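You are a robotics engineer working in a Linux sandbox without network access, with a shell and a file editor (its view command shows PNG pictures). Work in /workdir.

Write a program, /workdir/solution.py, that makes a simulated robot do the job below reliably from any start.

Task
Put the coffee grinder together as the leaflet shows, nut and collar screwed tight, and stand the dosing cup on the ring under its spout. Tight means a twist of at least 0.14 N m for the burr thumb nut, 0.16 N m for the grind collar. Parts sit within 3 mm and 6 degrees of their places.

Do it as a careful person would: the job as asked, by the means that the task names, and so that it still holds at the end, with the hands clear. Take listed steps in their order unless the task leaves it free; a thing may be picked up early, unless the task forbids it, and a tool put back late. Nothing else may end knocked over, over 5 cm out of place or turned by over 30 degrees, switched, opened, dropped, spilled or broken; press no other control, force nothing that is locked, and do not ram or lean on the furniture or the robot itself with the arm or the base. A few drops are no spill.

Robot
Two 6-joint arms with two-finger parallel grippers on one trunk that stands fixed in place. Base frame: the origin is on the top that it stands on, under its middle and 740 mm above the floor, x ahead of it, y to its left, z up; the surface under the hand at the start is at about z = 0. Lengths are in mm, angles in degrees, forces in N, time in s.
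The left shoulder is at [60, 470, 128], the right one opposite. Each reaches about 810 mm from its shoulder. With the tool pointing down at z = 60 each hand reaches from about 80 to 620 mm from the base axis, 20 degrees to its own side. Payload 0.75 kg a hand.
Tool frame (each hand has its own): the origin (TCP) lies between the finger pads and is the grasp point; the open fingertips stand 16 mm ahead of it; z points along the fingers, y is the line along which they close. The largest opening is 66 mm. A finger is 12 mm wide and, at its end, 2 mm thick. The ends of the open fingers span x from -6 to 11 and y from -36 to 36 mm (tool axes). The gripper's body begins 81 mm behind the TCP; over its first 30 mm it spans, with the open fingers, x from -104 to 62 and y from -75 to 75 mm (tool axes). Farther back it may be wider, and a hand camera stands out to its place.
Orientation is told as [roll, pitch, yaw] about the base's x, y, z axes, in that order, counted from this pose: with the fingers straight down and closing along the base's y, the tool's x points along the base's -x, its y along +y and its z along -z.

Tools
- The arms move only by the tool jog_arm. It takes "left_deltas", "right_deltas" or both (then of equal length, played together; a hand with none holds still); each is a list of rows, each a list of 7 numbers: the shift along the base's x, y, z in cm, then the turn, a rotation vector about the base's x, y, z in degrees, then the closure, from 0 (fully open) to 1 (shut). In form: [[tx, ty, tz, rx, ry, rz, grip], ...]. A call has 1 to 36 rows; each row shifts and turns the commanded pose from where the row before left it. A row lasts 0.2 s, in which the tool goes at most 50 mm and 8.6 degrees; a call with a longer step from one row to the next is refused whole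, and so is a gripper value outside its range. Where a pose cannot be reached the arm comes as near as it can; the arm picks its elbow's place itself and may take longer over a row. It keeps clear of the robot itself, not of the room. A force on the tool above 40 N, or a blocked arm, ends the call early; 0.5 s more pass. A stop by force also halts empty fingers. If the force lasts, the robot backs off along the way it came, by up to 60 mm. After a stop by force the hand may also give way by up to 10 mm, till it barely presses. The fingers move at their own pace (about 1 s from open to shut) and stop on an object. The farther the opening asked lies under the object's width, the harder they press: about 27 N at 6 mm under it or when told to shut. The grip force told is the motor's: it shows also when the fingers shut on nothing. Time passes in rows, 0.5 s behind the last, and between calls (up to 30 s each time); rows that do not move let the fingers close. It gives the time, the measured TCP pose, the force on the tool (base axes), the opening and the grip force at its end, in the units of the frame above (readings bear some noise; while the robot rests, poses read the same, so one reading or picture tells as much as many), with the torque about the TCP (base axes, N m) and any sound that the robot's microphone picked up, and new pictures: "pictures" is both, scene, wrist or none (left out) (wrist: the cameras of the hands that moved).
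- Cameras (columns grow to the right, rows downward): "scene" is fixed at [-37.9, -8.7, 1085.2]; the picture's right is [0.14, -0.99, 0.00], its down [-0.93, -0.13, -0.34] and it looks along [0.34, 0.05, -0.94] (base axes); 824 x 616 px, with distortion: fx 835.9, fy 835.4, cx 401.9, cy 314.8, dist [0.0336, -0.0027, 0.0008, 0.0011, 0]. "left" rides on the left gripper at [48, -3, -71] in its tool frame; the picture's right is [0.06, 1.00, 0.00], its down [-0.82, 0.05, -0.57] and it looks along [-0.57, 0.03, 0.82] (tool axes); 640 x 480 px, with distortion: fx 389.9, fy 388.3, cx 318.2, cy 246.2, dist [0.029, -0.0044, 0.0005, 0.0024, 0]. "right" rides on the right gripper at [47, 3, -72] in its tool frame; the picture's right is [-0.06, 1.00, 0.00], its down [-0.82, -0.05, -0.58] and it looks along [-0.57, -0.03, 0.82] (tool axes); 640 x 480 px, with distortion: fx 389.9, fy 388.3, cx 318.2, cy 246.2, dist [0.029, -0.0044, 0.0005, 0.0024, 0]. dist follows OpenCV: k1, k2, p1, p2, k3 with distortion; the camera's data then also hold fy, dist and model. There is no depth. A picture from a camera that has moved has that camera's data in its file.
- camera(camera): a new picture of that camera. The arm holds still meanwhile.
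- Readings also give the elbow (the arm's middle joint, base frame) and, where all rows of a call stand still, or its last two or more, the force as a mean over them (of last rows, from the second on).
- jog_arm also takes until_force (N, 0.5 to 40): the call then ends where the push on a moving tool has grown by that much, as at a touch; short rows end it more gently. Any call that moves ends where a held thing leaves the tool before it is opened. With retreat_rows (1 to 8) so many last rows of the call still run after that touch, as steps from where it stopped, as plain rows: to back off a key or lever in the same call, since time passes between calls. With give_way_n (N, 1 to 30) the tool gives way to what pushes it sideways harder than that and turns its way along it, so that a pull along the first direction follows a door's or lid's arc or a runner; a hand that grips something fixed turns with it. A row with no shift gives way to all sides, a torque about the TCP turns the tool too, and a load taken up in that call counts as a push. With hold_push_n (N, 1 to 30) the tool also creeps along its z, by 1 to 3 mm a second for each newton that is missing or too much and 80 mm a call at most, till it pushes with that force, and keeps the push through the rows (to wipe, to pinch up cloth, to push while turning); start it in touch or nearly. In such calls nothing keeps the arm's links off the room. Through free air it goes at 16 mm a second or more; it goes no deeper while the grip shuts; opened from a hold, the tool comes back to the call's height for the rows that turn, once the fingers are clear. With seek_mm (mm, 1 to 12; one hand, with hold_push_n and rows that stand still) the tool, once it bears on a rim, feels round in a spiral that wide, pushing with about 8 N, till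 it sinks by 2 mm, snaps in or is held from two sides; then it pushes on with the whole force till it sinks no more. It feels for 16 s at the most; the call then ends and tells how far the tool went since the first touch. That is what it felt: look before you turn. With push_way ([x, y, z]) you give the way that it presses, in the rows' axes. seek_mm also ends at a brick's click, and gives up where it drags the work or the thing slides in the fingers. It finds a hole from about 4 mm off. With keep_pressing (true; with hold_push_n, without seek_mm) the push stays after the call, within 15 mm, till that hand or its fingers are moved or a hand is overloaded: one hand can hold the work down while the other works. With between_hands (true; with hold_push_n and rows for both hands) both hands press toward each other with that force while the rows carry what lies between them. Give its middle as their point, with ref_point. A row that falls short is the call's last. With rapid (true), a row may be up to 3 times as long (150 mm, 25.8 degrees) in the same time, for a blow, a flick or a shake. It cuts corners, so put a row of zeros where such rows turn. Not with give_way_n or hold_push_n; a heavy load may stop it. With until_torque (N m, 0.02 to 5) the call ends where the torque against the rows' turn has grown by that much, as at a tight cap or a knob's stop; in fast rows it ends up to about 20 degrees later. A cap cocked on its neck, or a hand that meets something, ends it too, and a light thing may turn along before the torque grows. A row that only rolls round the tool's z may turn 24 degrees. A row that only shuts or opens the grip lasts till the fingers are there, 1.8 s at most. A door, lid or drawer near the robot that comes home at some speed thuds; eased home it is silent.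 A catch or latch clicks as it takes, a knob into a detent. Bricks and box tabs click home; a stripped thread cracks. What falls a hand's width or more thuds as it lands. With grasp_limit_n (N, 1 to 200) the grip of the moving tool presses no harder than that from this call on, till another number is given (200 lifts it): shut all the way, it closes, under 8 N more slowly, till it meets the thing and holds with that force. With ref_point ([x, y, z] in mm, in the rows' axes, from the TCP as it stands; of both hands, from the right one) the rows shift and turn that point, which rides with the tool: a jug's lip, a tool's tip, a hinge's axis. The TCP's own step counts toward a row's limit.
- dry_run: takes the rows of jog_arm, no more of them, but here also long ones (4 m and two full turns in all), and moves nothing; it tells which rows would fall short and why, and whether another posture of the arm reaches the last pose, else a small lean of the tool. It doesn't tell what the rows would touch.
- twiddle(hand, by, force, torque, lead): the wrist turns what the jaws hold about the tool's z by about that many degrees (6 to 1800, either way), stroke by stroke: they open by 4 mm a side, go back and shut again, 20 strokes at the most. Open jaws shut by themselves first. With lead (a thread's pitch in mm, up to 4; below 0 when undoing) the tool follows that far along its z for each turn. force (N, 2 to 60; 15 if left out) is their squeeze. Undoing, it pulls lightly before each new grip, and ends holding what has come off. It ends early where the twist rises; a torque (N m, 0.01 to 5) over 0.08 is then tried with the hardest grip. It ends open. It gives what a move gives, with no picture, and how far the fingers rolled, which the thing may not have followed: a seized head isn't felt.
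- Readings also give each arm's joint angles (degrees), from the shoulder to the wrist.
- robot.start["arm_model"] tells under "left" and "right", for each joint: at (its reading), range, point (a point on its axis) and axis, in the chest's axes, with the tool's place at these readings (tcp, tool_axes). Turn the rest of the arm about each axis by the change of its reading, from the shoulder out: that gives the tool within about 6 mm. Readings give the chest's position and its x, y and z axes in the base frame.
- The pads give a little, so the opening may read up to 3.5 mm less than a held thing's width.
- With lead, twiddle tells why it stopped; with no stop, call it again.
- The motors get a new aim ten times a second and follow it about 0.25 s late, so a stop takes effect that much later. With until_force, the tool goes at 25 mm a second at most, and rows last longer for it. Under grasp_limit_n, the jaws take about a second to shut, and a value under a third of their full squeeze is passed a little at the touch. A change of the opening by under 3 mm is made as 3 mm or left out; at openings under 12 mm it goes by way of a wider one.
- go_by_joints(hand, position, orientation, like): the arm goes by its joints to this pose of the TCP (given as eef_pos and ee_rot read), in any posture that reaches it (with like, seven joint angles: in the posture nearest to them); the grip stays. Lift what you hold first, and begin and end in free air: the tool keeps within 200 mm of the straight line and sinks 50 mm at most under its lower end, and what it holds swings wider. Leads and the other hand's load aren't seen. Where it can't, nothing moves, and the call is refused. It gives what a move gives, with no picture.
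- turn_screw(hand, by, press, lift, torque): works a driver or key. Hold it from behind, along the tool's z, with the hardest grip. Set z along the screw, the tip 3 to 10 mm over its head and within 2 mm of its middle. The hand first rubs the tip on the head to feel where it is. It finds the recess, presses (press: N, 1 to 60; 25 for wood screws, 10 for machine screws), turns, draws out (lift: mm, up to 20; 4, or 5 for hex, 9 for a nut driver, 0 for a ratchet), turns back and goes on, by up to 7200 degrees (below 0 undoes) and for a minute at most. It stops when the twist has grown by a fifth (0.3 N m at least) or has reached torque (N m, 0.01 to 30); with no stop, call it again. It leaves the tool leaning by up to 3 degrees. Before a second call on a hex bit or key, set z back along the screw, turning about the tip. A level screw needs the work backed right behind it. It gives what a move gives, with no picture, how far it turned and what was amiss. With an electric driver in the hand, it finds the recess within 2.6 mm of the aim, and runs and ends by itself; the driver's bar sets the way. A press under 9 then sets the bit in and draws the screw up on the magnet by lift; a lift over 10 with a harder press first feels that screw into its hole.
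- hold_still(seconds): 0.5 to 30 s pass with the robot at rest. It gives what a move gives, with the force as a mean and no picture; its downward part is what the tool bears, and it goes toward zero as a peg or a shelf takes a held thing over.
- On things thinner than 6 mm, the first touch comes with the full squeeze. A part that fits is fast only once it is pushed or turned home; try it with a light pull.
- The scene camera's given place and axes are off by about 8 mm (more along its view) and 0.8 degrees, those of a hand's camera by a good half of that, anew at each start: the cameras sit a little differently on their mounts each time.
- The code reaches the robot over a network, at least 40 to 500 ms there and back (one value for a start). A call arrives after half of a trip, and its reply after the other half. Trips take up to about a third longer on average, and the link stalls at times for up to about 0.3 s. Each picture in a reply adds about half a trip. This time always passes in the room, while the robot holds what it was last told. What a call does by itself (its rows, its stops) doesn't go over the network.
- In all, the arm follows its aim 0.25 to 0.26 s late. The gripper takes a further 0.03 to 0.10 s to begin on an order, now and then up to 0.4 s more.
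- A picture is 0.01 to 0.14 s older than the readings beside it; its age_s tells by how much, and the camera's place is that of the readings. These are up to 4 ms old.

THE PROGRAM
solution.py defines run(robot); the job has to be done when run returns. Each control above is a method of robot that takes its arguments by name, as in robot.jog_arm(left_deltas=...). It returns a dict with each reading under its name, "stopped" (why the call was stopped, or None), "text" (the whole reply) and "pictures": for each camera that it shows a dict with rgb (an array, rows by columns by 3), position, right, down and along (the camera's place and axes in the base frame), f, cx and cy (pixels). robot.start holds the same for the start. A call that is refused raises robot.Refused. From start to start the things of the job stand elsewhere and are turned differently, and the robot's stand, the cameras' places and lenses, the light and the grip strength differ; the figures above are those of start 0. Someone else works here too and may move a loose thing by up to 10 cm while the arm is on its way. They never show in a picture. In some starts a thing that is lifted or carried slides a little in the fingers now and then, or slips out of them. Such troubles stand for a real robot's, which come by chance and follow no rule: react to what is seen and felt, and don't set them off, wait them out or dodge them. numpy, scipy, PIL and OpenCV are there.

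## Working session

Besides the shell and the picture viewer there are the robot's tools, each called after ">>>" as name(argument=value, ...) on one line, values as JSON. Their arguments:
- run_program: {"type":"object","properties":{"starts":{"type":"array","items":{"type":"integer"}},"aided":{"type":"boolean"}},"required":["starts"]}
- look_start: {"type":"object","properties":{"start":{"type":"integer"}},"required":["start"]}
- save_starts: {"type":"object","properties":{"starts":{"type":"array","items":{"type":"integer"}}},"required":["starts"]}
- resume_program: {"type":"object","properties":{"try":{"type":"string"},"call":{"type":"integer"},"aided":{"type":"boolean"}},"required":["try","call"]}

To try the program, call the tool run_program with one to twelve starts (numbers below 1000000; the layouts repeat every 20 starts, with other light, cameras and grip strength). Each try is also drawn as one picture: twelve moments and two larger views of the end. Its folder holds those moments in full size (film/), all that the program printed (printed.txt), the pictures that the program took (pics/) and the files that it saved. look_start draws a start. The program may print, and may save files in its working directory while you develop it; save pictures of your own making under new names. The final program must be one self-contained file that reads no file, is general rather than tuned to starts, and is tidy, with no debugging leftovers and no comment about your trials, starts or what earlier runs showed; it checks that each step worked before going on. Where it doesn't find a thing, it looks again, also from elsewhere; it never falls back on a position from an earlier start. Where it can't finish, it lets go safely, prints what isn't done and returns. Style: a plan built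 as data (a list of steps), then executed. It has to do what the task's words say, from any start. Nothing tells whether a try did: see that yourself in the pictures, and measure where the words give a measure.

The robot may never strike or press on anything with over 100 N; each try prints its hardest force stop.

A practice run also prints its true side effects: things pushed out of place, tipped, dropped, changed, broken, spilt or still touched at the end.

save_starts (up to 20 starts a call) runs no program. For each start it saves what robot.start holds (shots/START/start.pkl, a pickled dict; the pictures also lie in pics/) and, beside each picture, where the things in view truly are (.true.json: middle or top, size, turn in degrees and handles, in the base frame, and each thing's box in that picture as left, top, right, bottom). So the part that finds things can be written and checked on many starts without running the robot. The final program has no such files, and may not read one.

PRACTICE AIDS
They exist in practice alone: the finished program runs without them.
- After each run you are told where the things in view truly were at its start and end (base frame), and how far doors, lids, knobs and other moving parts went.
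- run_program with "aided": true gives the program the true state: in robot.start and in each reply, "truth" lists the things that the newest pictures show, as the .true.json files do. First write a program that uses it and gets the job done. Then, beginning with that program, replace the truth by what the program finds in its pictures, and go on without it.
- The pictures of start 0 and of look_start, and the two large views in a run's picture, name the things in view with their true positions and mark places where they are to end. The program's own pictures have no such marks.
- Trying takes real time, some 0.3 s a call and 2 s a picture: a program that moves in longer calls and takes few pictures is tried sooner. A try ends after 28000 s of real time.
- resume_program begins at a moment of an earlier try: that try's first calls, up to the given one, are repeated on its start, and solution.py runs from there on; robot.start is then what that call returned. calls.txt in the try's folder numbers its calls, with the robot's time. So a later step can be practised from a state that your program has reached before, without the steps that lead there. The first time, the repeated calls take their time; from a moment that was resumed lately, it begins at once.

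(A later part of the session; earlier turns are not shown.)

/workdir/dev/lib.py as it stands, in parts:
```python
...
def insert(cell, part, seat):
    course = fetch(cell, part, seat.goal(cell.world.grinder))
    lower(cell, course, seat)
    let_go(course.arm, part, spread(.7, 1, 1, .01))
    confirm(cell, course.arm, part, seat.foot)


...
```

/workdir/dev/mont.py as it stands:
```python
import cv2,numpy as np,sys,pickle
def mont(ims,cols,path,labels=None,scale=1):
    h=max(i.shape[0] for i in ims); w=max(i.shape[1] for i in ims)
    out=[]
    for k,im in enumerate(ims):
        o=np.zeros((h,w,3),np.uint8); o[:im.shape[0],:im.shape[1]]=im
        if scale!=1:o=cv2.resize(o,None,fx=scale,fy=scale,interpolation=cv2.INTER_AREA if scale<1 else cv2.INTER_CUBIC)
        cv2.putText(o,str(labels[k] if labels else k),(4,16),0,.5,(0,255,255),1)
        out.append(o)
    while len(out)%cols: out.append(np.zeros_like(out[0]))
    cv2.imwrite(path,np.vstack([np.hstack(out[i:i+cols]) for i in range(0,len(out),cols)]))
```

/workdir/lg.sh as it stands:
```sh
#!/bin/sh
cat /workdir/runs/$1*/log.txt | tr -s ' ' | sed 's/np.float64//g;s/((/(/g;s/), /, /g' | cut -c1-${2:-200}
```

```bash
cd /workdir && ./lg.sh 029_start0 170 | grep -v "follow\|   same\|   moved\|settle" | sed -n 1,220p
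```

```text
== calibrate the cameras t 0.0
 fingers left 0.91
 fingers left 0.9
 fingers right 0.9
 fingers right 0.91
KEPT s1 call 12 t 18.7
== find the grinder and its parts t 18.7
 leaflet 0.63 [466.5 281.48 0. ] 0.78 [0.56 0.85 0.9 0.9 0.91]
 leaflet 0.23 [ 644.56 -147.57 0. ] 0.14 [0.06 0.06 0.08 0.39 0.22]
 ring burr 0.34 [227.5 423.99 -0.5 ] 0.8 [0.81 0.8 0.81 0.84 0.85]
 collar 0.41 [ 273.52 -250.49 0. ] 0.77 [0.77 0.73 0.84 0.78 0.76]
 collar 0.24 [115.55 600.82 0. ] 0.35 [0.38]
 lid 0.54 [ 396.8 -365.07 -0.5 ] 0.74 [0.74 0.66 0.79 0.79 0.8 ]
 lid 0.37 [372.03 177.83 -0.5 ] 0.38 [0.42 0.38 0.37 0.64 0.28]
 lid 0.35 [366.16 277.17 -0.5 ] 0.3 [0.37 0.35 0.24 0.3 0.27]
 spring block 0.68 [368.76 226.47 0. ] 0.81 [0.85 0.86 0.87 0.86 0.89]
 hopper 0.51 [492.47 -75.34 -0.5 ] 0.65 [0.73 0.6 0.68 0.65 0.66]
 cup 0.38 [ 480.46 -217.84 -0.3 ] 0.7 [0.74 0.58 0.82 0.74 0.74]
 cup 0.31 [591.91 44.94 -0.3 ] 0.21 [0.2 0.28]
 cup 0.27 [534.77 65.31 -0.3 ] 0.33 [0.47]
 cup 0.25 [ 744.1 -407.93 -0.3 ] 0.15 [0.18 0.14 0.18]
 cup 0.21 [737.59 564.86 -0.3 ] 0.3 [0.38]
 thumb nut 0.48 [243.62 134.75 -0.5 ] 0.78 [0.81 0.81 0.79 0.85 0.76]
 cone burr 0.6 [137. 112.71 0. ] 0.77 [0.79 0.84 0.79 0.72 0.83]
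 cone burr 0.39 [397.2 -40.47 0. ] 0.54 [0.87 0.57]
 cone burr 0.33 [273.62 91.39 0. ] 0.27 [0.28 0.2 0.34 0.3 ]
 cone burr 0.32 [399.07 -76.49 0. ] 0.47 [0.49 0.55 0.46]
 cone burr 0.31 [397.82 -5.7 0. ] 0.47 [0.87 0.47]
 spring 1 0.56 [308.2 174.55 0. ] 0.72 [0.75 0.74 0.87 0.79 0.71]
 spring 1 0.54 [272.06 98.94 0. ] 0.65 [0.75 0.75 0.61 0.71]
 spring 1 0.54 [380.64 87.12 0. ] 0.37 [0.66]
 spring 1 0.4 [449.09 80.13 0. ] 0.0 []
 spring 1 0.34 [730.7 309.28 0. ] 0.0 []
 spring 2 0.54 [272.56 99.44 0. ] 0.71 [0.76 0.81 0.79 0.72]
 spring 2 0.53 [380.14 87.62 0. ] 0.39 [0.68]
 spring 2 0.34 [732.69 309.28 0. ] 0.0 []
 spring 2 0.27 [ 726.53 -298.24 0. ] 0.14 [0.15 0.18]
 spring 2 0.26 [ 726.53 -536.72 0. ] 0.24 [0.16 0.32 0.38]
 spring 3 0.54 [380.64 87.62 0. ] 0.38 [0.66]
 spring 3 0.34 [732.69 309.28 0. ] 0.0 []
 spring 3 0.27 [548.17 63.47 0. ] 0.0 []
 spring 3 0.26 [ 726.53 -296.41 0. ] 0.14 [0.15 0.18]
 spring 3 0.26 [ 726.03 -534.72 0. ] 0.24 [0.16 0.31 0.39]
MAP 725 [('grinder', array([308., -39.]), ('leaflet', array([468., 286.]), ('ring burr', array([226., 424.]), ('collar', array([ 272., -248.]), ('lid', array([ 397., -366
 spring 3 0.53 [381.14 87.62 0. ] 0.63 [0.72 0.75 0.65]
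 spring 3 0.4 [610.13 50.48 0. ] 0.0 []
 spring 3 0.33 [726.03 309.78 0. ] 0.0 []
 spring 3 0.27 [729.36 600.54 0. ] 0.2 [0.21 0.29]
 spring 3 0.25 [ 726.03 -481.09 0. ] 0.23 [0.17 0.3 0.35]
 same [-0.13 -0.02 -0. 0.01 -0.02 -0. ]
 same [-0.12 0.01 0.02 0. 0.02 0.03]
 same [-0.05 0.01 0.01 0. -0.01 0. ]
 same [0. 0.01 0.01 0. 0.02 0.01]
 same [ 0.03 -0.06 -0.01 -0.03 0.02 -0.01]
 same [ 0. -0.01 0.02 -0.01 0.01 0.01]
KEPT s2 call 101 t 214.3
== put the first spring into its pocket t 214.3
 grasp spring 1 7.68 ('left', 18, np.int64(312))
 same [0.23 0.39 0.04 0. 0.01 0. ]
 same [-0.28 -0.27 0.02 -0.02 -0.01 0. ]
 same [ 0.04 0.03 -0. -0.03 -0.04 -0. ]
 same [-0.07 -0. -0.01 -0.01 -0.03 -0. ]
 grip 8.7 27.3 T: inG true [-212.8 8.5 13. ] est [-213.2 8.8 13.1] tilt 1 yaw 147.0
 same [-0.01 -0.21 -0.02 0.25 -0.75 -0. ]
 held 8.7 T: inG true [-212.8 8.5 57. ] est [-212.9 9.1 57.6] tilt 1 yaw 146.0
 same [ 0.02 0. 0. 0. -0.01 -0.01]
 same [ 0.02 0.05 0.09 -0.12 -1.02 0. ]
 same [-0.01 -0.01 0.01 0. -0. -0.01]
 same [ 0.17 0.13 0.14 -0.14 -0.42 0. ]
 same [ 0. -0. 0.01 -0.01 0.01 0.01]
 same [ 0.24 0.02 -0.21 -0.06 0.22 0. ]
 lined up [ -0.69 23.52 154.3 ] T: inG true [ -0.2 23. 167. ] est [ -0.8 23.6 167.2] tilt 2 yaw 130.0
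 press [ 0. 24. 142.1] -> [ -0.42 23.92 141.9 ] 8.7 [1.5, -3.0, 3.1]
 press [ 0. 24. 130.1] -> [ 0. 23.49 133.2 ] 8.7 [8.9, -15.7, 3.4]
 same [-0.02 -0.04 0.04 -0.03 0.03 0.17]
 same [-0.26 -0.18 -0.4 -0.07 -0.23 -0. ]
 confirm spring 1 [-0.55 -0.41 -0.43] 0.28 T: inG true [ -0.2 23. 146. ] est [ -0.6 23.6 145.6] tilt 0 yaw 129.0
KEPT s3 call 136 t 268.3
== put the second spring into its pocket t 268.3
 grasp spring 2 5.62 ('left', 18, np.int64(312))
 same [ 0.05 -0.5 -0.04 -0. -0.03 0. ]
 moved [-0.55 -1.13 0.02 -0.93 -0.84 -0. ]
 same [ 0.61 -0.36 -0.16 0.43 -0.31 0. ]
 same [ 0.24 -0.08 -0. -0.46 -0.72 -0.01]
 grip 8.7 27.0 T: inG true [-138.2 -31.2 13. ] est [-138.9 -29.3 12.5] tilt 1 yaw 158.0
 same [ 0.27 -0.32 0.57 0.64 0.01 0. ]
 held 8.7 T: inG true [-138.2 -31.2 57. ] est [-137.9 -30.3 56.9] tilt 1 yaw 157.0
 same [ 0.05 0.04 0.01 0.02 -0.01 -0.03]
 same [-0.01 0.14 -0.15 0.1 0.09 0. ]
 same [-0.02 0.05 0.04 0.02 -0.01 0. ]
 same [ 0.04 -0.04 -0.03 0.25 -0.14 -0. ]
 same [-0.07 -0.04 0.06 -0.02 0.03 -0.02]
 same [-0.22 0.01 0.27 -0.06 0.31 0. ]
 lined up [-21.24 -11.79 153.86] T: inG true [-21.4 -12.2 167. ] est [-21.2 -11.8 166.8] tilt 2 yaw 154.0
 press [-20.78 -12. 142.1 ] -> [-21.2 -12.38 142.76] 8.7 [4.7, -9.6, 3.7]
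 press [-20.78 -12. 130.1 ] -> [-20.38 -12.51 132.66] 8.7 [1.9, -5.6, 10.9]
 same [-0.28 -0.17 0.02 0.01 -0.03 0.07]
 same [-0.41 -0.18 -0.58 0.15 -0.3 0. ]
 confirm spring 2 [-0.32 -0.07 -0.6 ] 0.32 T: inG true [-20.5 -13.3 146. ] est [-21.2 -12.1 145.4] tilt 0 yaw 153.0
KEPT s4 call 172 t 323.7
== put the third spring into its pocket t 323.7
 grasp spring 3 8.45 ('left', 18, np.int64(308))
 same [ 0.03 -0.17 -0. -0.01 -0.02 0. ]
 same [ 0.09 -0.02 0.01 0. -0.03 -0. ]
 same [ 0.27 0.04 -0.02 -0.03 -0.02 -0. ]
 same [ 0.06 0. -0.01 -0.01 -0.03 0. ]
 grip 8.7 26.8 T: inG true [-123.4 77.4 13. ] est [-122.9 78.3 12.5] tilt 0 yaw 110.0
 same [ 0.28 -0.02 0.23 -0.16 -0.54 0. ]
 held 8.7 T: inG true [-123.4 77.4 56. ] est [-122.7 78.1 55. ] tilt 0 yaw 110.0
 same [ 0.2 0.12 -0.01 -0. 0.02 0.06]
 same [-0.04 -0.09 -0.07 0.08 -0.43 0. ]
 same [ 0. -0.05 0.01 -0.01 -0. -0.01]
 same [ 0.21 -0.05 0.15 -0.13 -0.18 -0. ]
 same [ 0.02 -0.01 0.04 -0.02 0. -0.03]
 same [-0.01 0.01 0.22 -0.01 -0.07 0. ]
 lined up [ 21.8 -11.19 154.42] T: inG true [ 21.6 -11.7 168. ] est [ 21.6 -11.2 167.3] tilt 1 yaw 117.0
 press [ 20.78 -12. 142.1 ] -> [ 21.28 -11.8 143.83] 8.7 [-5.8, 13.5, -4.8]
 press [ 20.78 -12. 130.1 ] -> [ 21.29 -11.92 132.64] 8.7 [5.9, -17.1, 5.1]
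 same [-0.02 -0.41 0.07 0.01 0.03 -0.05]
 same [-0.32 -0.19 -0.46 0.48 0.18 -0. ]
 confirm spring 3 [-0.48 0.2 -0.52] 0.5 T: inG true [ 20.6 -12.7 146. ] est [ 20.3 -11.9 145.5] tilt 0 yaw 117.0
KEPT s5 call 210 t 378.6
== slide the cone burr onto the shaft t 378.6
 grasp cone burr 5.75 ('right', 18, np.int64(92))
 same [ 0.02 -0.19 -0.04 -0.01 -0.01 0. ]
 same [-0.07 -0.04 -0.02 -0.01 0.01 0. ]
 same [-0.05 -0.01 -0.01 -0.04 0.01 0. ]
 same [-0. -0.02 -0. -0.06 0.01 0. ]
 grip 16.8 27.1 T: inG true [-156.9 -165.6 17. ] est [-157.8 -163.2 16.8] tilt 0 yaw 33.0
 same [-0.03 0. -0.08 -0. 0.8 -0. ]
 held 16.8 T: inG true [-155.9 -166.6 60. ] est [-156.9 -165.2 59.7] tilt 0 yaw 33.0
 same [ 0.08 0.17 -0.04 0.02 0.03 0.07]
 same [ 0.04 0.02 -0.05 0.04 0.06 0. ]
 same [ 0.04 0.07 -0.03 0.02 0.02 -0.02]
 same [ 0. -0.01 -0.01 -0.02 0.02 0. ]
 same [ 0.04 0.03 -0.04 -0. -0.03 -0.05]
 same [ 0.01 -0.01 0.03 -0.01 -0.06 -0. ]
 lined up [ 1.33 -1.1 176. ] T: inG true [ 0.9 -2. 194. ] est [ 1.3 -1.1 193. ] tilt 1 yaw 15.0
 press [ 0. 0. 165.3] -> [ -0.3 0.23 165.67] 16.8 [6.5, 11.6, 3.4]
 press [ 0. 0. 123.9] -> [ -0.17 -0.19 126.81] 16.8 [0.7, 2.2, 6.8]
 same [ 0.23 -0.21 -0.01 0.01 0. -0.06]
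 same [ 0.2 -0.07 -0.02 0.12 0.18 0. ]
 confirm cone burr [ 0.03 0.14 -0.01] 0.21 T: inG true [ 0. 0. 144.] est [ 0.1 0.1 143.9] tilt 0 yaw 15.0
KEPT s6 call 246 t 442.4
== start the thumb nut on the shaft t 442.4
 grasp thumb nut 6.16 ('right', 18, np.int64(88))
 same [ 0.02 0. 0. -0.01 0.02 -0. ]
 same [ 0.03 0. 0.01 -0.03 0.01 -0. ]
 same [-0.09 -0. 0.02 -0.02 0.02 -0. ]
 same [-0.07 -0.03 0.01 -0.03 -0. -0. ]
 grip 18.9 27.0 T: inG true [-175.2 -58.9 8. ] est [-175.8 -57.3 7. ] tilt 0 yaw -128.0
 same [ 0.11 0.03 0.03 -0.06 0.37 0. ]
 held 18.9 T: inG true [-174.2 -59.9 51. ] est [-174.7 -58.1 50.4] tilt 0 yaw -128.0
 same [ 0.02 0.18 -0.02 0.01 0. 0.03]
 same [-0.01 0.03 -0.01 0.03 0.09 0. ]
 same [-0.01 0.06 -0.01 0.01 0.01 0.01]
 same [ 0.03 0. -0.02 -0.01 -0.03 0. ]
 same [ 0.04 -0.03 -0.03 -0.02 -0.03 -0.03]
 same [-0.19 0.01 0.19 -0.03 0. 0. ]
 lined up [ -0.68 -0.3 176.56] T: inG true [ -0. -1. 184.] est [ -0.6 -0.3 184.1] tilt 1 yaw -133.0
 press [ 0. 0. 165.3] -> [ -1.04 0.49 169.69] 18.9 [-1.4, 0.1, 8.3]
 press [ 0. 0. 165.3] -> [ -1.2 0.41 168.47] 18.9 [-5.3, -7.9, -3.5]
 turned [ 0.27 1.07 168.05] 18.9
 press [ 0.27 1.07 178.05] -> [ 0.44 0.95 168.25] 18.9 [-5.6, -18.2, -17.5]
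KEPT s7 call 281 t 504.0
== screw the thumb nut tight t 504.0
STROKE right 0 280
 same [-0.24 0.24 -0.03 -0.04 0.01 0.29]
 same [-0.2 0.41 -0.12 1.23 0.54 -0. ]
 same [ 0.04 -0.06 -0.03 -0.01 0.01 0.03]
 same [0.01 0.06 0.11 0.01 0.1 0. ]
 stroke 0 168.3 [0.06 0.08 0.03 0.1 0.06 0.07 0.05 0.06 0.02 0.02 0.06 0.09 0.07 0.07 0.05 0.07 0.06 0. 0.06 0.1 0.03 0.02 0.04 0.03 0.05 0.04 0.05 0.02 0.06 0. 0.05 0.02
 same [ 0.14 -0.38 -0.01 -0.05 -0.01 0.14]
 same [-0.01 -0.04 0.22 0.43 0.26 0. ]
 T: inG true [ -0.1 -2. 175. ] est [ -0.1 0.1 175.1] tilt 0 yaw -132.0
 stroke 1 167.33 [0.04 0.02 0.03 0.02 0.08 0.04 0.08 0.07 0.07 0.03 0.04 0.04 0.04 0.01 0.06 0.05 0.03 0.08 0.06 0.08 0.07 0.01 0.03 0.06 0.02 0.03 0.07 0.03 0.03 0.06 0.
 same [ 0.01 0. -0.02 -0.01 -0.01 -0.35]
 same [-0.1 0.01 0.04 0.35 0.24 0. ]
 T: inG true [ -0. -1. 174.] est [ -0.1 -0.1 174. ] tilt 0 yaw -52.0
 stroke 2 166.36 [0.04] [] [ -0.61 -0.38 173.78] 18.9 26.9
 same [ 0.16 -0.15 0.02 -0.02 0. 0.31]
 same [0.02 0.06 0.25 0.53 0.2 0. ]
 T: inG true [ -0. -1. 173.] est [ -0.1 0.1 173.2] tilt 0 yaw 28.0
 stroke 3 165.38 [0.02] [] [ 0.16 -0.15 173.71] 18.9 27.1
 same [-0.21 -0.06 -0.01 0.01 -0.03 -0.46]
 same [-0.22 0.01 0.2 0.46 0.1 0. ]
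 T: inG true [ -0. -1. 172.] est [ 0.1 0. 172.2] tilt 0 yaw 111.0
 stroke 4 164.41 [0.01] [] [ -0.59 -0.29 172.32] 19.2 27.3
 same [ 0.19 0.08 -0.01 0.03 0. 0.19]
 same [0.1 0.03 0.08 0.29 0.15 0. ]
 T: inG true [ -0. -1. 171.] est [ -0.1 0. 171.1] tilt 0 yaw -168.0
 stroke 5 163.44 [0.03 0.07 0.03 0.02 0.05 0.06 0.05 0.02 0.01 0.05 0.07 0.03 0.08 0.05 0.06 0.07 0.05 0.03 0.05 0.07 0.03 0.05 0.06 0.01 0. 0.07 0.01 0.06 0.02 0.06 0.04
 0. 0.02] [ -0.4 -0.13 170.83] 18.9 26.8
 same [-0.13 -0. -0.02 -0.01 0.01 -0.17]
 same [-0.16 -0.08 0. 0.15 0.31 0. ]
 T: inG true [ -0. -1. 170.] est [ -0. -0.1 170. ] tilt 0 yaw -87.0
 stroke 6 162.47 [0.05 0.04 0.04 0.05 0.03 0.04 0.06 0.06 0.05 0.05 0.05 0.02 0.05 0.07 0.02 0.06 0.05 0.03 0.07 0.05 0.05 0.04 0.07 0.03 0.06 0.04 0.06 0.05 0.07 0.06 0.
 -0.01 0. ] [ 0.18 0.04 171.04] 18.9 27.2
 same [ 0.04 0.07 -0.01 0.01 0.03 0.28]
 same [ 0.13 0.06 -0.08 0.3 -0.1 -0. ]
 T: inG true [ -0. -1. 169.] est [ 0. -0. 169.] tilt 0 yaw -6.0
 stroke 7 161.49 [0.07 0.02 0.03 0.04 0.05 0.02 0.05 0.09 0.03 0.07 0.07 0.02 0.06 0.14 0.16 0.18 0.24 0.17 0.16] [ 0.03 -0.04 0. 0. -0. -0.03 -0. 0.03 -0.01 0.03 0.02 -0
 same [-0.26 0.02 0. 0.06 -0.01 -0.34]
 same [-0.02 0.13 0.09 0.29 -0.6 -0. ]
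 confirm thumb nut [0.27 0.29 0.08] 0.63 T: inG true [ -0. -1. 168.] est [ 0.2 0.3 168.6] tilt 0 yaw -121.0
KEPT s8 call 504 t 870.9
== set the ring burr on the springs t 870.9
 grasp ring burr 5.98 ('left', 18, np.int64(120))
 same [-0.04 0.04 0.01 0.02 0.03 0. ]
 same [ 0. -0.03 0.02 0.01 -0. -0. ]
 same [-0.03 -0.06 0.02 -0.02 -0.01 -0. ]
 same [ 0.04 -0.13 0.03 -0.03 -0.06 0. ]
 grip 57.0 26.5 T: est-true [-2.1 -1.9 -0.5] tilt 0 yaw -87.0
 same [-0.18 0.08 0.33 -0.06 0.26 0. ]
 held 57.0 T: est-true [-2.2 -2.1 -0. ] tilt 0 yaw -86.0
 same [-0.02 0.23 -0. -0.01 0.01 0.05]
 same [ 0.01 0.03 0. 0.13 -0.26 0. ]
 moved [-1.52 -1.1 0.86 -0.46 0.66 0.26]
 same [ 0.01 0.03 0. 0.05 -0.1 0. ]
 same [ 0.68 0.38 -0.07 0.16 -0.24 -0.06]
```

```bash
cd /workdir && cat > lf.sh <<'E'
#!/bin/sh
# lf.sh RUN [width]: the log without vision details
./lg.sh $1 ${2:-150} | grep -v "^ follow\|^ same\|^ moved\|^ settle\|^ -\?[0-9]"
E
chmod +x lf.sh; ./lf.sh 029_start0 | sed -n '/set the ring burr/,$p'; echo ======; ./lg.sh 029_start3 170 | sed -n '/^MAP/,$p' | head -90
```

```text
== set the ring burr on the springs t 870.9
 grasp ring burr 5.98 ('left', 18, np.int64(120))
 grip 57.0 26.5 T: est-true [-2.1 -1.9 -0.5] tilt 0 yaw -87.0
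 held 57.0 T: est-true [-2.2 -2.1 -0. ] tilt 0 yaw -86.0
 lined up [ -0.69 -0.96 181.43] T: inG true [ -0.1 -2. 197. ] est [ -0.7 -1.1 196.3] tilt 0 yaw 102.0
 press [ 0. 0. 142.1] -> [ 0.17 0.45 145.65] 57.0 [-3.5, 6.4, 2.4]
 STOP left stopped in row 10 (left hand): it sank and bears again, or is held from two sides; the commanded pose is now the measured one ["left joints
 seek -> [ 3.42 1.72 133.89] ['the left tool went since the first touch: [1.4, -3.1, -5.0]', 'stopped in row 10 (left hand): it sank and bears again, 
TROUBLE the ring burr does not go in
== set the ring burr on the springs t 932.7
 lined up [ -4.87 1.77 183.99] T: inG true [ -3. 0.1 199. ] est [ -5.2 2.2 198.8] tilt 2 yaw 76.0
 press [ 0. 0. 142.1] -> [ -0.33 0.96 146.04] 56.4 [9.2, -15.9, 3.8]
 STOP left stopped in row 10 (left hand): it sank and bears again, or is held from two sides; the commanded pose is now the measured one ["left joints
 seek -> [ 1.83 1.39 139.7 ] ['the left tool went since the first touch: [0.1, -1.8, -5.6]', 'stopped in row 10 (left hand): it sank and bears again, 
 confirm ring burr [-0.12 0.17 -0.05] 0.31 T: inG true [ -1. 0.1 154. ] est [ -0.2 0.2 153.8] tilt 0 yaw 78.0
KEPT s9 call 562 t 972.0
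== start the collar on its thread t 972.0
 grasp collar 3.53 ('right', 18, np.int64(28))
 grip 56.4 26.8 T: inG true [206.6 -44.2 26. ] est [207.4 -45.4 25.3] tilt 0 yaw -84.0
 held 56.4 T: inG true [207.6 -44.3 69. ] est [207.9 -46. 69.1] tilt 0 yaw -84.0
 lined up [ -0.8 -3.09 201.93] T: inG true [ -1.1 -3.9 229. ] est [ -0.9 -3.1 227.7] tilt 1 yaw -65.0
 press [ 0. 0. 142.1] -> [ -0.15 0.78 143.81] 56.4 [0.9, 1.8, 5.8]
 press [ 0. 0. 138.5] -> [ 0.2 -0.22 140.79] 56.4 [-0.8, -2.0, 11.1]
 turned [ -0.44 -0.18 140.18] 56.4
 press [ -0.44 -0.18 150.18] -> [ -2.12 -0.35 140.57] 56.1 [-2.5, -7.8, -8.3]
KEPT s10 call 596 t 1034.7
== screw the collar tight t 1034.7
STROKE right 0 280
 stroke 0 141.5 [0.06 0.12 0.07 0.11 0.11 0.07 0.07 0.07 0.09 0.08 0.07 0.07 0.09 0.09 0.02 0.05 0.02 0.05 0.05 0.06 0.07 0.07 0.04 0.05 0.03 0.08 0.0
 T: inG true [ -0. -1. 166.] est [ 0. 0.3 165.5] tilt 0 yaw -80.0
 stroke 1 140.33 [ 0.03 0.05 0.07 0.08 0.09 0.09 0.06 0.07 0.09 0.03 0.11 0.08 0.12 0.06 0.06 0.01 0.05 0.06 0.06 0.09 0.09 0.06 0.05 0.04 0.08 0.05 0
 T: inG true [ -0. -1. 165.] est [ 0.1 0.2 164.5] tilt 0 yaw 0.0
 stroke 2 139.17 [0.08 0.07 0.09 0.07 0.12 0.08 0.07 0.09 0.07 0.06 0.08 0.05 0.06 0.06 0.06 0.04 0.08 0.06 0.03 0.07 0.08 0.06 0.07 0.06 0.11 0.04 0.
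 T: inG true [ -0. -1. 164.] est [ 0. 0.3 163.3] tilt 0 yaw 80.0
 stroke 3 138.0 [0.07 0.06 0.08 0.03 0.09 0.06 0.06 0.12 0.12 0.09 0.07 0.11 0.1 0.06 0.13 0.25 0.3 ] [ 0.01 -0.01 0.01 -0.05 -0.02 -0.02 -0.01 0.05 0
 confirm collar [-0.01 -0.03 -0.07] 0.63 T: inG true [ -0. -1. 163.] est [ 0.3 -0.1 162.7] tilt 0 yaw -56.0
KEPT s11 call 754 t 1262.8
== put the hopper into the collar t 1262.8
 grasp hopper 2.62 ('right', 18, np.int64(64))
 grip 57.0 13.1 T: inG true [ 39.6 188.7 34. ] est [ 41.8 187.7 32.8] tilt 0 yaw 159.0
 held 56.7 T: inG true [ 39.7 189.7 77. ] est [ 40.8 189.3 76.4] tilt 0 yaw 160.0
 lined up [ 0.71 -0.58 195.6 ] T: inG true [ -0. -1. 230.] est [ 0.8 -0.5 229.6] tilt 0 yaw 179.0
 press [ 0. 0. 184.5] -> [ 0.31 0.11 185.28] 56.7 [7.9, 13.4, 5.7]
 press [ 0. 0. 173.6] -> [ 0.04 -0.46 177.14] 56.7 [6.5, 12.4, 6.6]
 confirm hopper [ 0.44 -0.22 0.36] 0.27 T: inG true [ -0. -1. 211.] est [ 0.3 -0.1 210.9] tilt 0 yaw 179.0
KEPT s12 call 783 t 1309.5
== put the lid on the hopper t 1309.5
 grasp lid 3.97 ('right', 18, np.int64(16))
 grip 16.5 26.8 T: est-true [-2.3 -1.5 -0.3] tilt 0 yaw 127.0
 held 16.5 T: est-true [-2.2 -2.4 0.1] tilt 0 yaw 128.0
 lined up [ -0.45 -0.8 251.87] T: inG true [ -0.1 -2. 266. ] est [ -0.4 -0.8 265.9] tilt 1 yaw 168.0
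 press [ 0. 0. 240.5] -> [ -0.21 0.05 242.04] 16.5 [7.1, 11.8, 6.4]
 press [ 0. 0. 234.4] -> [ 0.74 -0.19 238.18] 16.5 [7.0, 11.5, 9.6]
 confirm lid [-0.22 0.24 0.23] 0.31 T: inG true [ -0. -1. 252.] est [ -0.3 0.3 251.6] tilt 0 yaw 168.0
KEPT s13 call 816 t 1365.0
== stand the cup on the ring under the spout t 1365.0
 grasp cup 6.22 ('right', 28, np.int64(36))
 grip 51.9 16.4 T: inG true [183.9 166.7 29. ] est [183.7 167.3 28. ] tilt 0 yaw 134.0
 held 51.9 T: inG true [183.9 166.7 71. ] est [183.6 167.5 69.6] tilt 0 yaw 134.0
 lined up [ 2.21 -148.34 12.93] T: inG true [ 1.8 -150.1 42. ] est [ 2.8 -149. 41.8] tilt 1 yaw 112.0
 press [ 0. -93.3 7.3] -> [ -0.91 -91.66 10.01] 51.9 [0.9, 7.7, 7.0]
 confirm cup [-0.92 0.03 0.6 ] 0.76 T: inG true [ -1.2 -93. 39. ] est [ -0.9 -92.9 39.7] tilt 0 yaw 113.0
KEPT s14 call 848 t 1436.8
real 2036.77 calls 850
======
MAP 770 [('grinder', array([249., -75.]), ('leaflet', array([559., 333.]), ('ring burr', array([265., 251.]), ('collar', array([510., -63.]), ('lid', array([ 190., -263.]
 follow left grinder [(0.86, 2.0, 394, (0.86, 0.6, 394)]
 same [ 0.14 0.08 -0. 0.01 0.01 0.05]
 follow left grinder [(0.86, 1.7, 317, (0.86, 0.7, 317)]
 same [ 0.13 -0.01 0.01 -0.01 -0.01 -0.01]
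 follow left grinder [(0.8, 1.7, 287, (0.8, 0.7, 286)]
 same [ 0.06 -0.02 0.01 0. 0.01 -0.01]
 follow right grinder [(0.83, 1.8, 315, (0.84, 0.7, 315)]
 same [-0.1 -0.02 0.01 0. 0.01 0.01]
 follow right grinder [(0.85, 1.0, 395, (0.85, 0.3, 395)]
 same [ 0. -0.02 0.01 -0. -0. -0.02]
 follow right grinder [(0.77, 2.1, 281, (0.77, 0.8, 281)]
 same [-0.03 -0.05 0.01 -0. -0.01 0. ]
KEPT s2 call 63 t 133.5
== put the first spring into its pocket t 133.5
 grasp spring 1 7.03 ('right', 18, np.int64(80))
 follow right spring 1 [(0.8, 3.6, 44, (0.82, 3.9, 44)]
 same [-0.16 0.03 -0.01 0.03 -0.01 -0. ]
 follow right spring 1 [(0.78, 3.4, 44, (0.8, 4.7, 44)]
 same [-0.21 -0.06 -0.01 0.03 0. -0. ]
 follow right spring 1 [(0.79, 4.8, 44, (0.81, 3.8, 44)]
 moved [-0.83 -0.32 0.03 1.22 -0.29 -0. ]
 follow right spring 1 [(0.79, 3.3, 44, (0.8, 1.1, 44)]
 moved [ 0.41 0.45 1.12 6.43 -2.09 -0. ]
 settle 3 [-0.75 -0.01 0.48]
 grip 8.8 27.9 T: inG true [ -1.5 -171. 13. ] est [ -2.2 -170.3 13.5] tilt 2 yaw 118.0
 follow right spring 1 [(0.84, 2.8, 23, (0.82, 1.3, 23)]
 same [-0.19 -0.09 -0.11 0.15 -0.92 -0. ]
 held 8.8 T: inG true [ -1.5 -171. 59. ] est [ -2.6 -170.1 58.9] tilt 1 yaw 118.0
 follow right grinder [(0.69, 1.1, 256, (0.69, 0.2, 256)]
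 same [ 0.01 0.05 -0. 0. -0. -0.01]
 follow right spring 1 [(0.81, 3.4, 24, (0.85, 1.4, 25)]
 moved [-0.35 0.19 0.44 0.03 -8.38 0. ]
 settle 1 [-0.24 -0.05 -0.39]
 follow right grinder [(0.75, 1.1, 144, (0.75, 0.2, 144)]
 same [-0.01 0.01 0.01 -0. -0. 0.01]
 follow right spring 1 [(0.62, 3.2, 23, (0.74, 0.9, 21)]
 moved [ 2.52 0.1 1.94 1.22 -5.11 -0. ]
 follow left grinder [(0.82, 0.7, 315, (0.81, 0.2, 316)]
 same [-0. 0. 0. 0. 0.01 -0.01]
 follow left spring 1 [(0.66, 2.8, 16, (0.69, 2.9, 23)]
 same [-0.9 0.22 2.29 0.64 0.09 0. ]
 lined up [ 1.34 23.28 156.72] T: inG true [ 3.1 21.1 164. ] est [ 0.1 23.5 169.6] tilt 18 yaw 91.0
 settle 2 [-0.56 0.2 0.72]
 settle 5 [0.09 0.54 1.36]
 press [ 0. 24. 142.1] -> [ 0.08 24.44 148.03] 8.8 [-1.6, -6.9, 2.2]
 STOP right stopped in row 10 (right hand): it sank and bears again, or is held from two sides; the commanded pose is now the measured one ["right joints allow a turn abo
 seek -> [ -3.88 26.25 136.08] ['the right tool went since the first touch: [-2.2, -3.8, -12.0]', 'stopped in row 10 (right hand): it sank and bears again, or is held fro
TROUBLE the spring 1 does not go in
== put the first spring into its pocket t 198.2
SET DOWN spring 1 [120. 0. 0.]
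 follow right spring 1 [(0.48, 3.7, 21, (0.75, 2.8, 22)]
 moved [ 2.43 0.6 -1.29 1.5 8.62 0.01]
 settle 2 [ 0.67 -1.06 0.6 ]
 press [120. 0. -3.] -> [122.07 1.87 0.63] 8.8 [0.5, 1.1, 9.5]
 grasp spring 1 6.94 ('left', 18, np.int64(276))
 follow left spring 1 [(0.84, 2.0, 44, (0.84, 2.1, 44)]
 same [ 0.6 1.02 -0. -0.02 -0.01 0. ]
 follow left spring 1 [(0.79, 1.8, 44, (0.79, 1.5, 44)]
 same [ 0.52 -0.46 -0.02 -0.02 -0. -0. ]
 follow left spring 1 [(0.76, 1.5, 44, (0.77, 1.3, 44)]
 same [ 0.05 -0.21 -0. -0.03 0. 0. ]
 follow left spring 1 [(0.78, 1.3, 44, (0.78, 1.1, 44)]
 same [ 0.09 -0.09 -0.01 -0. -0.01 0. ]
 settle 3 [ 0.35 0.51 -1.25]
 grip 8.8 27.4 T: inG true [ 72.3 126.3 13. ] est [ 72.4 128.5 12.7] tilt 0 yaw 40.0
 follow left spring 1 [(0.74, 2.1, 22, (0.7, 1.2, 21)]
 same [ 0.15 0.18 0.13 -0.06 -0.35 0. ]
 held 8.8 T: inG true [ 72.3 125.3 58. ] est [ 72.1 127.2 57.2] tilt 0 yaw 40.0
 follow left grinder [(0.74, 0.5, 256, (0.74, 0.2, 256)]
 same [-0.15 0.24 0.02 0.01 0. -0.04]
 follow left spring 1 [(0.74, 2.2, 22, (0.8, 1.6, 20)]
 moved [ 0.42 0.59 -1.13 1.84 4.18 -0. ]
 settle 0 [-1.45 -0.2 -1.35]
 follow left grinder [(0.8, 1.7, 151, (0.79, 0.5, 153)]
 same [ 0.1 -0.06 0.02 -0.02 0.02 -0.05]
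 follow left spring 1 [(0.8, 1.3, 19, (0.7, 1.5, 28)]
 same [ 0.36 -0.1 -0.58 -0.79 0.73 -0. ]
 follow right grinder [(0.79, 2.4, 316, (0.79, 0.5, 315)]
 same [ 0.03 -0.16 0.04 0. -0.03 0. ]
 follow right spring 1 [(0.7, 3.7, 27, (0.67, 1.6, 25)]
 same [ 1.02 -0.13 -1.5 -0.32 0.32 -0. ]
 lined up [ -1.56 25.35 150.82] T: inG true [ 1.1 25. 168. ] est [ -1.8 25. 163.7] tilt 4 yaw 52.0
 settle 1 [-0.92 -1.24 -0.84]
 settle 9 [-0.21 0.69 -0.13]
 press [ 0. 24. 142.1] -> [ -0.02 24.02 143.87] 8.8 [5.6, -14.5, 4.2]
 press [ 0. 24. 130.1] -> [ -2.25 23.28 134.71] 8.8 [1.8, -3.9, 6.0]
 seek -> [ -2.52 22.91 130.97] ['the left tool went since the first touch: [-0.6, -0.1, -2.0]']
 follow left grinder [(0.76, 0.8, 167, (0.76, 0.3, 167)]
 same [ 0.19 0.16 0.02 -0.04 -0. 0.12]
```

```bash
cd /workdir && for s in 1 2; do echo "#### $s"; ./lf.sh 029_start$s | sed -n '/start the thumb nut/,$p' | head -30; tail -1 runs/029_start$s/log.txt; done
```

```text
#### 1
== start the thumb nut on the shaft t 445.2
 grasp thumb nut 7.04 ('left', 18, np.int64(320))
 grip 18.9 33.3 T: inG true [-12.4 162.6 8. ] est [-13.1 163.7 6.2] tilt 0 yaw 177.0
 held 18.9 T: inG true [-10.6 163.5 55. ] est [-11.3 163.5 53.8] tilt 0 yaw 178.0
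 lined up [ 0.04 -1.06 175.19] T: inG true [ -0.7 -2.2 184. ] est [ 0.1 -1.1 182.7] tilt 0 yaw -155.0
 press [ 0. 0. 165.3] -> [ 0.6 0.18 167.72] 18.9 [6.1, -11.9, 3.7]
 press [ 0. 0. 165.3] -> [ 0.7 0.14 167.6 ] 18.9 [5.7, -13.0, 5.0]
 turned [ 0.18 -0.43 167.2 ] 18.9
 press [ 0.18 -0.43 177.2 ] -> [ 0.08 -0.27 167.23] 18.9 [-8.1, 10.9, -11.9]
KEPT s7 call 254 t 506.2
== screw the thumb nut tight t 506.2
STROKE left 10 184
TROUBLE the left arm cannot reach that far
== screw the thumb nut tight t 507.8
STROKE left 10 184
TROUBLE the left arm cannot reach that far
== screw the thumb nut tight t 507.8
STROKE left 10 184
TROUBLE the left arm cannot reach that far
== screw the thumb nut tight t 507.8
STROKE left 10 184
TROUBLE the left arm cannot reach that far
== screw the thumb nut tight t 507.8
STROKE left 10 184
TROUBLE the left arm cannot reach that far
== screw the thumb nut tight t 507.8
STROKE left 10 184
TROUBLE the left arm cannot reach that far
real 528.64 calls 256
real 528.64 calls 256
#### 2
== start the thumb nut on the shaft t 478.1
 grasp thumb nut 7.18 ('left', 8, np.int64(4))
 grip 18.9 33.1 T: est-true [-6.7 0.9 -0.9] tilt 0 yaw 140.0
 held 18.9 T: est-true [-6.3 -0.2 -0.4] tilt 0 yaw 140.0
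 lined up [ 0.17 -0.65 176.98] T: inG true [ -0.2 -1.8 185. ] est [ 0.2 -0.7 184.5] tilt 1 yaw 102.0
 press [ 0. 0. 165.3] -> [ 0.8 0.3 168.16] 18.9 [7.4, -13.6, 5.7]
 press [ 0. 0. 165.3] -> [ 0.9 0.36 168.13] 18.9 [6.6, -14.9, 4.9]
 turned [ 0.86 -0.37 167.84] 18.9
 press [ 0.86 -0.37 177.84] -> [ 0.6 -0.45 168.03] 18.9 [-11.6, 19.0, -14.2]
KEPT s7 call 306 t 544.9
== screw the thumb nut tight t 544.9
STROKE left 10 168
TROUBLE the left arm cannot reach that far
== screw the thumb nut tight t 546.4
STROKE left 10 168
TROUBLE the left arm cannot reach that far
== screw the thumb nut tight t 546.4
STROKE left 10 168
TROUBLE the left arm cannot reach that far
== screw the thumb nut tight t 546.4
STROKE left 10 168
TROUBLE the left arm cannot reach that far
== screw the thumb nut tight t 546.4
STROKE left 10 168
TROUBLE the left arm cannot reach that far
== screw the thumb nut tight t 546.4
STROKE left 10 168
TROUBLE the left arm cannot reach that far
real 554.02 calls 309
real 554.02 calls 309
```

```bash
cd /workdir && ./lg.sh 029_start3 190 | sed -n '/^MAP/,$p' | sed -n '90,175p'
```

```text
 same [ 0.19 0.16 0.02 -0.04 -0. 0.12]
 follow left spring 1 [(0.84, 1.2, 16, (0.8, 1.2, 21)]
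 same [ 0.11 -0.08 -0.23 0.03 0.28 -0. ]
 confirm spring 1 [ 0.05 -0.41 -0.24] 0.3 T: inG true [ 0.1 23. 146. ] est [ 0.1 23.6 145.8] tilt 0 yaw 66.0
KEPT s3 call 151 t 299.3
== put the second spring into its pocket t 299.3
 grasp spring 2 8.25 ('right', 18, np.int64(88))
 follow right spring 2 [(0.73, 3.7, 44, (0.76, 4.4, 44)]
 same [-0.02 -0.02 -0.01 0.01 -0.04 -0. ]
 follow right spring 2 [(0.8, 3.1, 44, (0.8, 3.3, 44)]
 same [-0.01 0.02 0. 0.02 -0.03 -0. ]
 follow right spring 2 [(0.42, 2.4, 41, (0.39, 1.4, 42)]
 FORGET spring 2 [197.16 143.83 12.67]
TROUBLE the spring 2 is not where it was
== put the second spring into its pocket t 325.2
 spring 2 0.54 [196.45 143.74 0. ] 0.68 [0.73 0.67 0.71 0.75 0.78]
 spring 2 0.28 [-67.17 339.75 0. ] 0.52 [0.69]
 spring 2 0.22 [-43.35 340.58 0. ] 0.5 [0.67]
 spring 2 0.15 [-65.34 366.56 0. ] 0.52 [0.69]
 grasp spring 2 8.1 ('right', 18, np.int64(72))
 follow right spring 2 [(0.74, 4.2, 44, (0.75, 4.1, 44)]
 same [ 0. -0.16 0. -0. -0.03 0. ]
 follow right spring 2 [(0.79, 3.5, 44, (0.8, 3.5, 44)]
 same [ 0.03 -0.08 0.01 0.01 -0.03 -0. ]
 follow right spring 2 [(0.4, 2.7, 43, (0.4, 1.2, 43)]
 FORGET spring 2 [196.35 144.6 12.77]
TROUBLE the spring 2 is not where it was
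== put the second spring into its pocket t 373.4
 spring 2 0.53 [196.45 144.24 0. ] 0.71 [0.79 0.74 0.76 0.76 0.76]
 spring 2 0.24 [-66.17 338.25 0. ] 0.48 [0.64]
 spring 2 0.23 [-67.34 365.57 0. ] 0.48 [0.64]
 grasp spring 2 8.15 ('right', 18, np.int64(92))
 follow right spring 2 [(0.68, 2.0, 44, (0.74, 3.9, 44)]
 same [ 0.03 -0.06 0. -0.01 -0.02 -0. ]
 follow right spring 2 [(0.8, 4.3, 44, (0.81, 4.3, 44)]
 same [ 0.06 -0.07 -0. 0.02 -0.03 0. ]
 follow right spring 2 [(0.45, 1.8, 40, (0.44, 1.2, 40)]
 FORGET spring 2 [196.39 144.56 12.77]
TROUBLE the spring 2 is not where it was
== put the second spring into its pocket t 422.0
 spring 2 0.54 [196.45 143.74 0. ] 0.7 [0.71 0.72 0.75 0.74 0.78]
 spring 2 0.35 [-66.17 340.25 0. ] 0.5 [0.67]
 spring 2 0.22 [-44.35 339.25 0. ] 0.5 [0.67]
 grasp spring 2 8.09 ('right', 18, np.int64(108))
 follow right spring 2 [(0.73, 4.4, 44, (0.76, 4.5, 44)]
 same [ 0.05 -0.03 0.01 0.01 -0.04 -0. ]
 follow right spring 2 [(0.75, 3.9, 44, (0.76, 4.4, 44)]
 same [ 0.09 -0.03 0.01 0.03 -0.02 0. ]
 follow right spring 2 [(0.41, 2.1, 43, (0.42, 0.7, 42)]
 FORGET spring 2 [196.13 144.26 12.86]
TROUBLE the spring 2 is not where it was
== put the second spring into its pocket t 470.1
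 spring 2 0.53 [195.96 144.24 0. ] 0.72 [0.78 0.74 0.72 0.8 0.8 ]
 spring 2 0.27 [-65.67 342.08 0. ] 0.53 [0.72]
 spring 2 0.23 [-45.35 340.58 0. ] 0.53 [0.71]
 grasp spring 2 8.07 ('right', 18, np.int64(88))
 follow right spring 2 [(0.72, 3.8, 44, (0.73, 4.1, 44)]
 same [ 0.04 -0.07 0.01 0.02 -0.03 -0. ]
 follow right spring 2 [(0.79, 2.7, 44, (0.79, 2.8, 44)]
 same [ 0.06 -0.03 0.01 0.02 -0.03 -0. ]
 follow right spring 2 [(0.42, 2.7, 41, (0.42, 1.5, 41)]
 FORGET spring 2 [196.25 144.43 12.8 ]
TROUBLE the spring 2 is not where it was
== put the second spring into its pocket t 518.2
 spring 2 0.52 [196.45 143.74 0. ] 0.71 [0.79 0.75 0.74 0.75 0.73]
 spring 2 0.37 [-72. 341.58 0. ] 0.5 [0.68]
 spring 2 0.24 [-48.68 338.25 0. ] 0.51 [0.68]
 grasp spring 2 8.01 ('right', 18, np.int64(80))
 follow right spring 2 [(0.72, 2.9, 44, (0.75, 3.7, 44)]
 same [ 0.05 -0.05 0.01 -0. -0.03 -0. ]
 follow right spring 2 [(0.78, 3.3, 44, (0.79, 3.4, 44)]
 same [ 0.05 -0.06 0. 0.01 -0.03 0. ]
 follow right spring 2 [(0.45, 2.8, 40, (0.44, 1.2, 39)]
 FORGET spring 2 [196.53 144.52 12.8 ]
TROUBLE the spring 2 is not where it was
real 508.71 calls 286
```

View /workdir/runs/029_start3/film.png

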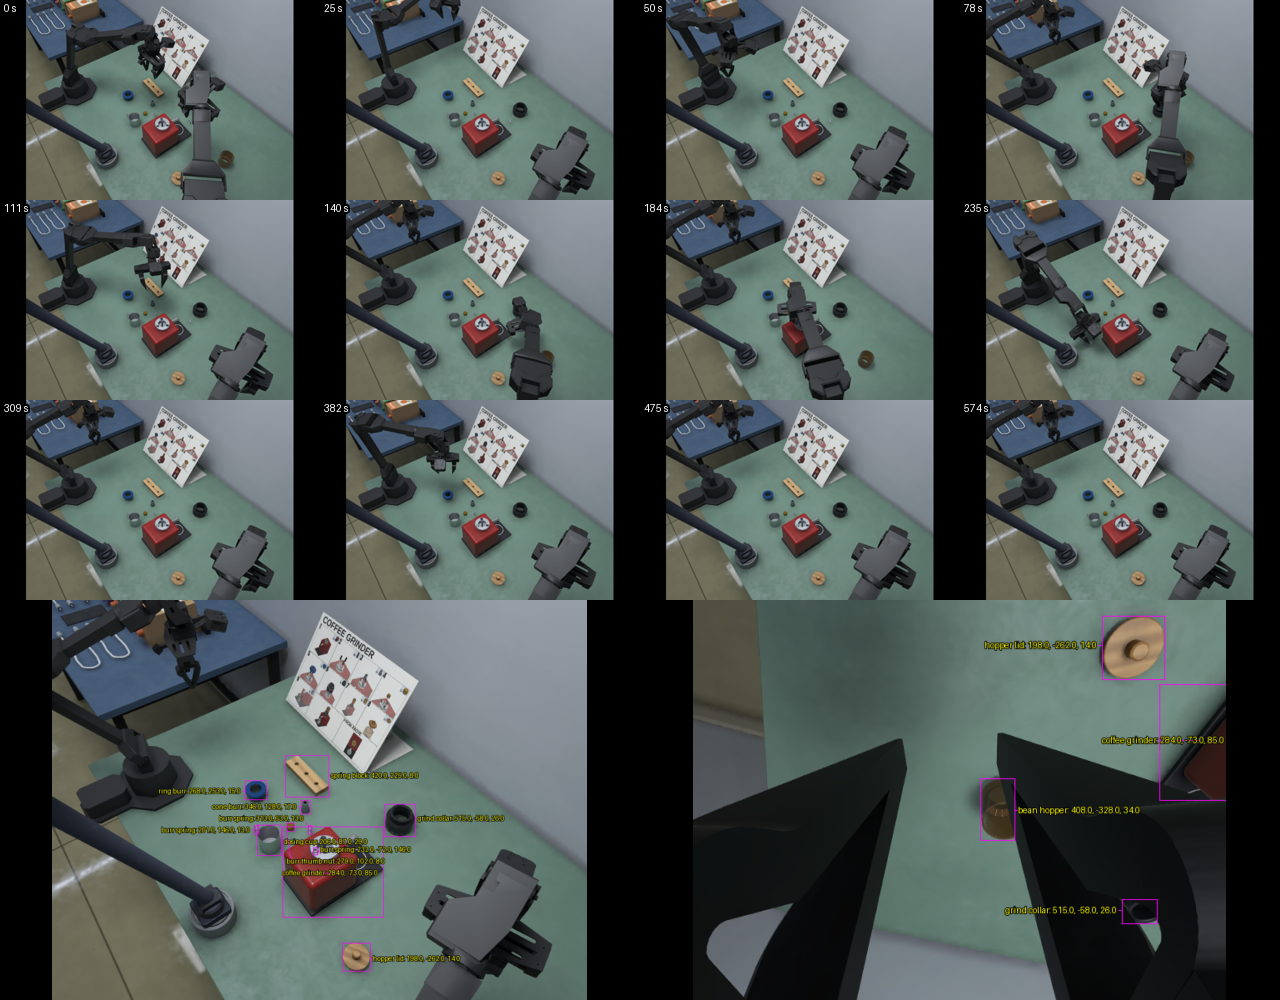

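```bash
cd /workdir && cat dev/v.py dev/t0.py && ls runs/029_start3/pics | grep png | tail -70 | head -40 | tr '\n' ' '
```

```text
"v.py run idx... : montage of the pictures of a run (rotated upright), by picture index"
from t0 import *
import glob
run=glob.glob('/workdir/runs/'+sys.argv[1]+'*')[0];s,C=loadlog(run);P=[(i+1,h,p) for i,c in enumerate(C) for h,p in c['r']['pictures'].items()]
if len(sys.argv)==2: print([(k,i,h[0]) for k,(i,h,p) in enumerate(P)])
else:
    z=float(sys.argv[2]);idx=[int(a) for a in sys.argv[3:]];ims=[]
    for k in idx:
        im=P[k][2]['rgb'][::-1,::-1,::-1];H,W=im.shape[:2];w,h=int(W/z/2),int(H/z/2);cy=H//2+(30 if z>1.2 else 0);im=im[cy-h:cy+h,W//2-w:W//2+w]
        ims.append(cv2.resize((255*(im/255.)**.75).astype(np.uint8),(512,384),interpolation=cv2.INTER_CUBIC))
    mont(ims,3,'/workdir/pics/a.png',labels=['%d c%d %s'%(k,P[k][0],P[k][1]) for k in idx])
import sys,pickle,time;sys.path.insert(0,'/workdir/dev')
from lib import *
from mont import mont
np.set_printoptions(precision=2,suppress=True,linewidth=190)
def readq(r,h):
    T=frame(Rotation.from_euler('xyz',r[h+'_ee_rot'],degrees=True).as_matrix()@np.diag([-1.,1,-1]),np.array(r[h+'_eef_pos'])-[60,470*SIDE[h],127.9]);return posture(T)
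def show(pic,shape,pose,others=(),size=380,whole=False,im=None):
    L=visible_edges(shape,pose,others);uv=imaged(pic,pose,L)[0]
    if whole or not len(uv):c=np.array([320,240]);w=640
    else:c=(uv.max(0)+uv.min(0))/2;w=min(max((uv.max(0)-uv.min(0)).max()*1.25,40),640)
    k=size/w;M=np.array([[-k,0,size/2+k*c[0]],[0,-k,size/2+k*c[1]]])
    im=cv2.warpAffine((255*(pic.rgb[...,::-1]/255.)**.7).astype(np.uint8),M,(size,size),flags=cv2.INTER_CUBIC)
    for u,ok in zip(uv@M[:,:2].T+M[:,2],pic.usable(uv)):cv2.circle(im,tuple(np.rint(u*8).astype(int).tolist()),7,(255,0,255) if ok else (0,200,255),-1,cv2.LINE_AA,3)
    return im
def gpose(t): return shift([*t['centre'][:2],0])@turn(Z,t['yaw'])@shift([0,29,0])
def loadlog(run):
    s,C=pickle.load(open(run+'/log.pkl','rb'))
    last=s
    for c in C:
        c['r']=last={**last,'truth':None,**c['r']}
        for p in c['r']['pictures'].values():p['rgb']=cv2.imdecode(p['rgb'],1)
    return s,C
def picof(W,r,h):
    pic=Picture(r['pictures'][h],h,{k:readq(r,k) for k in SIDE})
    for hull in Fingers(r[h+'_width']).hulls():pic.hide(pic.free,apply(inv(W.rigs[h].mount),hull),4)
    return pic
import glob,os
def loadlog(run,n0=0):
    if not os.path.isdir(run): run=sorted(glob.glob('/workdir/runs/'+run+'*'))[0]
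    f=open(run+'/log.pkl','rb');s=pickle.load(f)
    if isinstance(s,tuple):
        s,C=s
        for c in C:
            for p in c['r']['pictures'].values():p['rgb']=cv2.imdecode(p['rgb'],1)
    else:
        C=[]
        while True:
            try:C.append(pickle.load(f))
            except Exception:break
        for h in SIDE:
            files=sorted(glob.glob(run+'/pics/*_%s.png'%h),key=lambda f:int(os.path.basename(f).split('_')[0]));P=[c['r']['pictures'][h] for c in C if h in c['r']['pictures']]
            for p,f in zip(P[::-1],files[::-1]):p['file']=f
        for c in C:c['r']['pictures']={h:Lazy(p) for h,p in c['r']['pictures'].items()}
    last=s
    for c in C:c['r']=last={**last,'truth':None,**c['r']}
    return s,C
class Lazy(dict):
    def __getitem__(s,k):return cv2.imread(s['file'])[...,::-1].copy() if k=='rgb' else dict.__getitem__(s,k)
073_left.png 077_right.png 079_right.png 082_right.png 085_right.png 087_right.png 092_right.png 094_right.png 101_right.png 104_right.png 107_right.png 109_left.png 126_right.png 139_left.png 141_left.png 145_left.png 148_left.png 154_left.png 157_left.png 159_left.png 162_right.png 183_left.png 190_right.png 192_right.png 196_right.png 201_left.png 203_left.png 205_left.png 209_right.png 211_right.png 213_right.png 217_right.png 219_right.png 223_right.png 228_left.png 230_left.png 232_left.png 235_right.png 237_right.png 240_right.png 
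```

```bash
cd /workdir && cat > dev/m.py <<'E'
"m.py RUN zoom file-prefixes... : montage of a run's pictures, upright"
import sys,glob,cv2,numpy as np
sys.path.insert(0,'/workdir/dev')
from mont import mont
run=glob.glob('/workdir/runs/'+sys.argv[1]+'*')[0];z=float(sys.argv[2]);ims=[];L=[]
for k in sys.argv[3:]:
    f=[f for f in sorted(glob.glob(run+'/pics/%03d_*.png'%int(k)))][0];im=cv2.imread(f)[::-1,::-1];H,W=im.shape[:2];w,h=int(W/z/2),int(H/z/2);cy=H//2+(30 if z>1.2 else 0);im=im[cy-h:cy+h,W//2-w:W//2+w]
    ims.append(cv2.resize((255*(im/255.)**.75).astype(np.uint8),(512,384),interpolation=cv2.INTER_CUBIC));L.append(f.split('/')[-1])
mont(ims,3,'/workdir/pics/a.png',labels=L)
E
python3 dev/m.py 029_start3 2.2 157 159 162 190 192 196 82 85 87 101 104 107; ls runs/029_start3/pics | grep png | sed -n '22,70p' | tr '\n' ' '
```

```text
055_right.png 057_right.png 061_right.png 063_right.png 068_left.png 070_left.png 073_left.png 077_right.png 079_right.png 082_right.png 085_right.png 087_right.png 092_right.png 094_right.png 101_right.png 104_right.png 107_right.png 109_left.png 126_right.png 139_left.png 141_left.png 145_left.png 148_left.png 154_left.png 157_left.png 159_left.png 162_right.png 183_left.png 190_right.png 192_right.png 196_right.png 201_left.png 203_left.png 205_left.png 209_right.png 211_right.png 213_right.png 217_right.png 219_right.png 223_right.png 228_left.png 230_left.png 232_left.png 235_right.png 237_right.png 240_right.png 243_right.png 245_right.png 249_right.png 
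```

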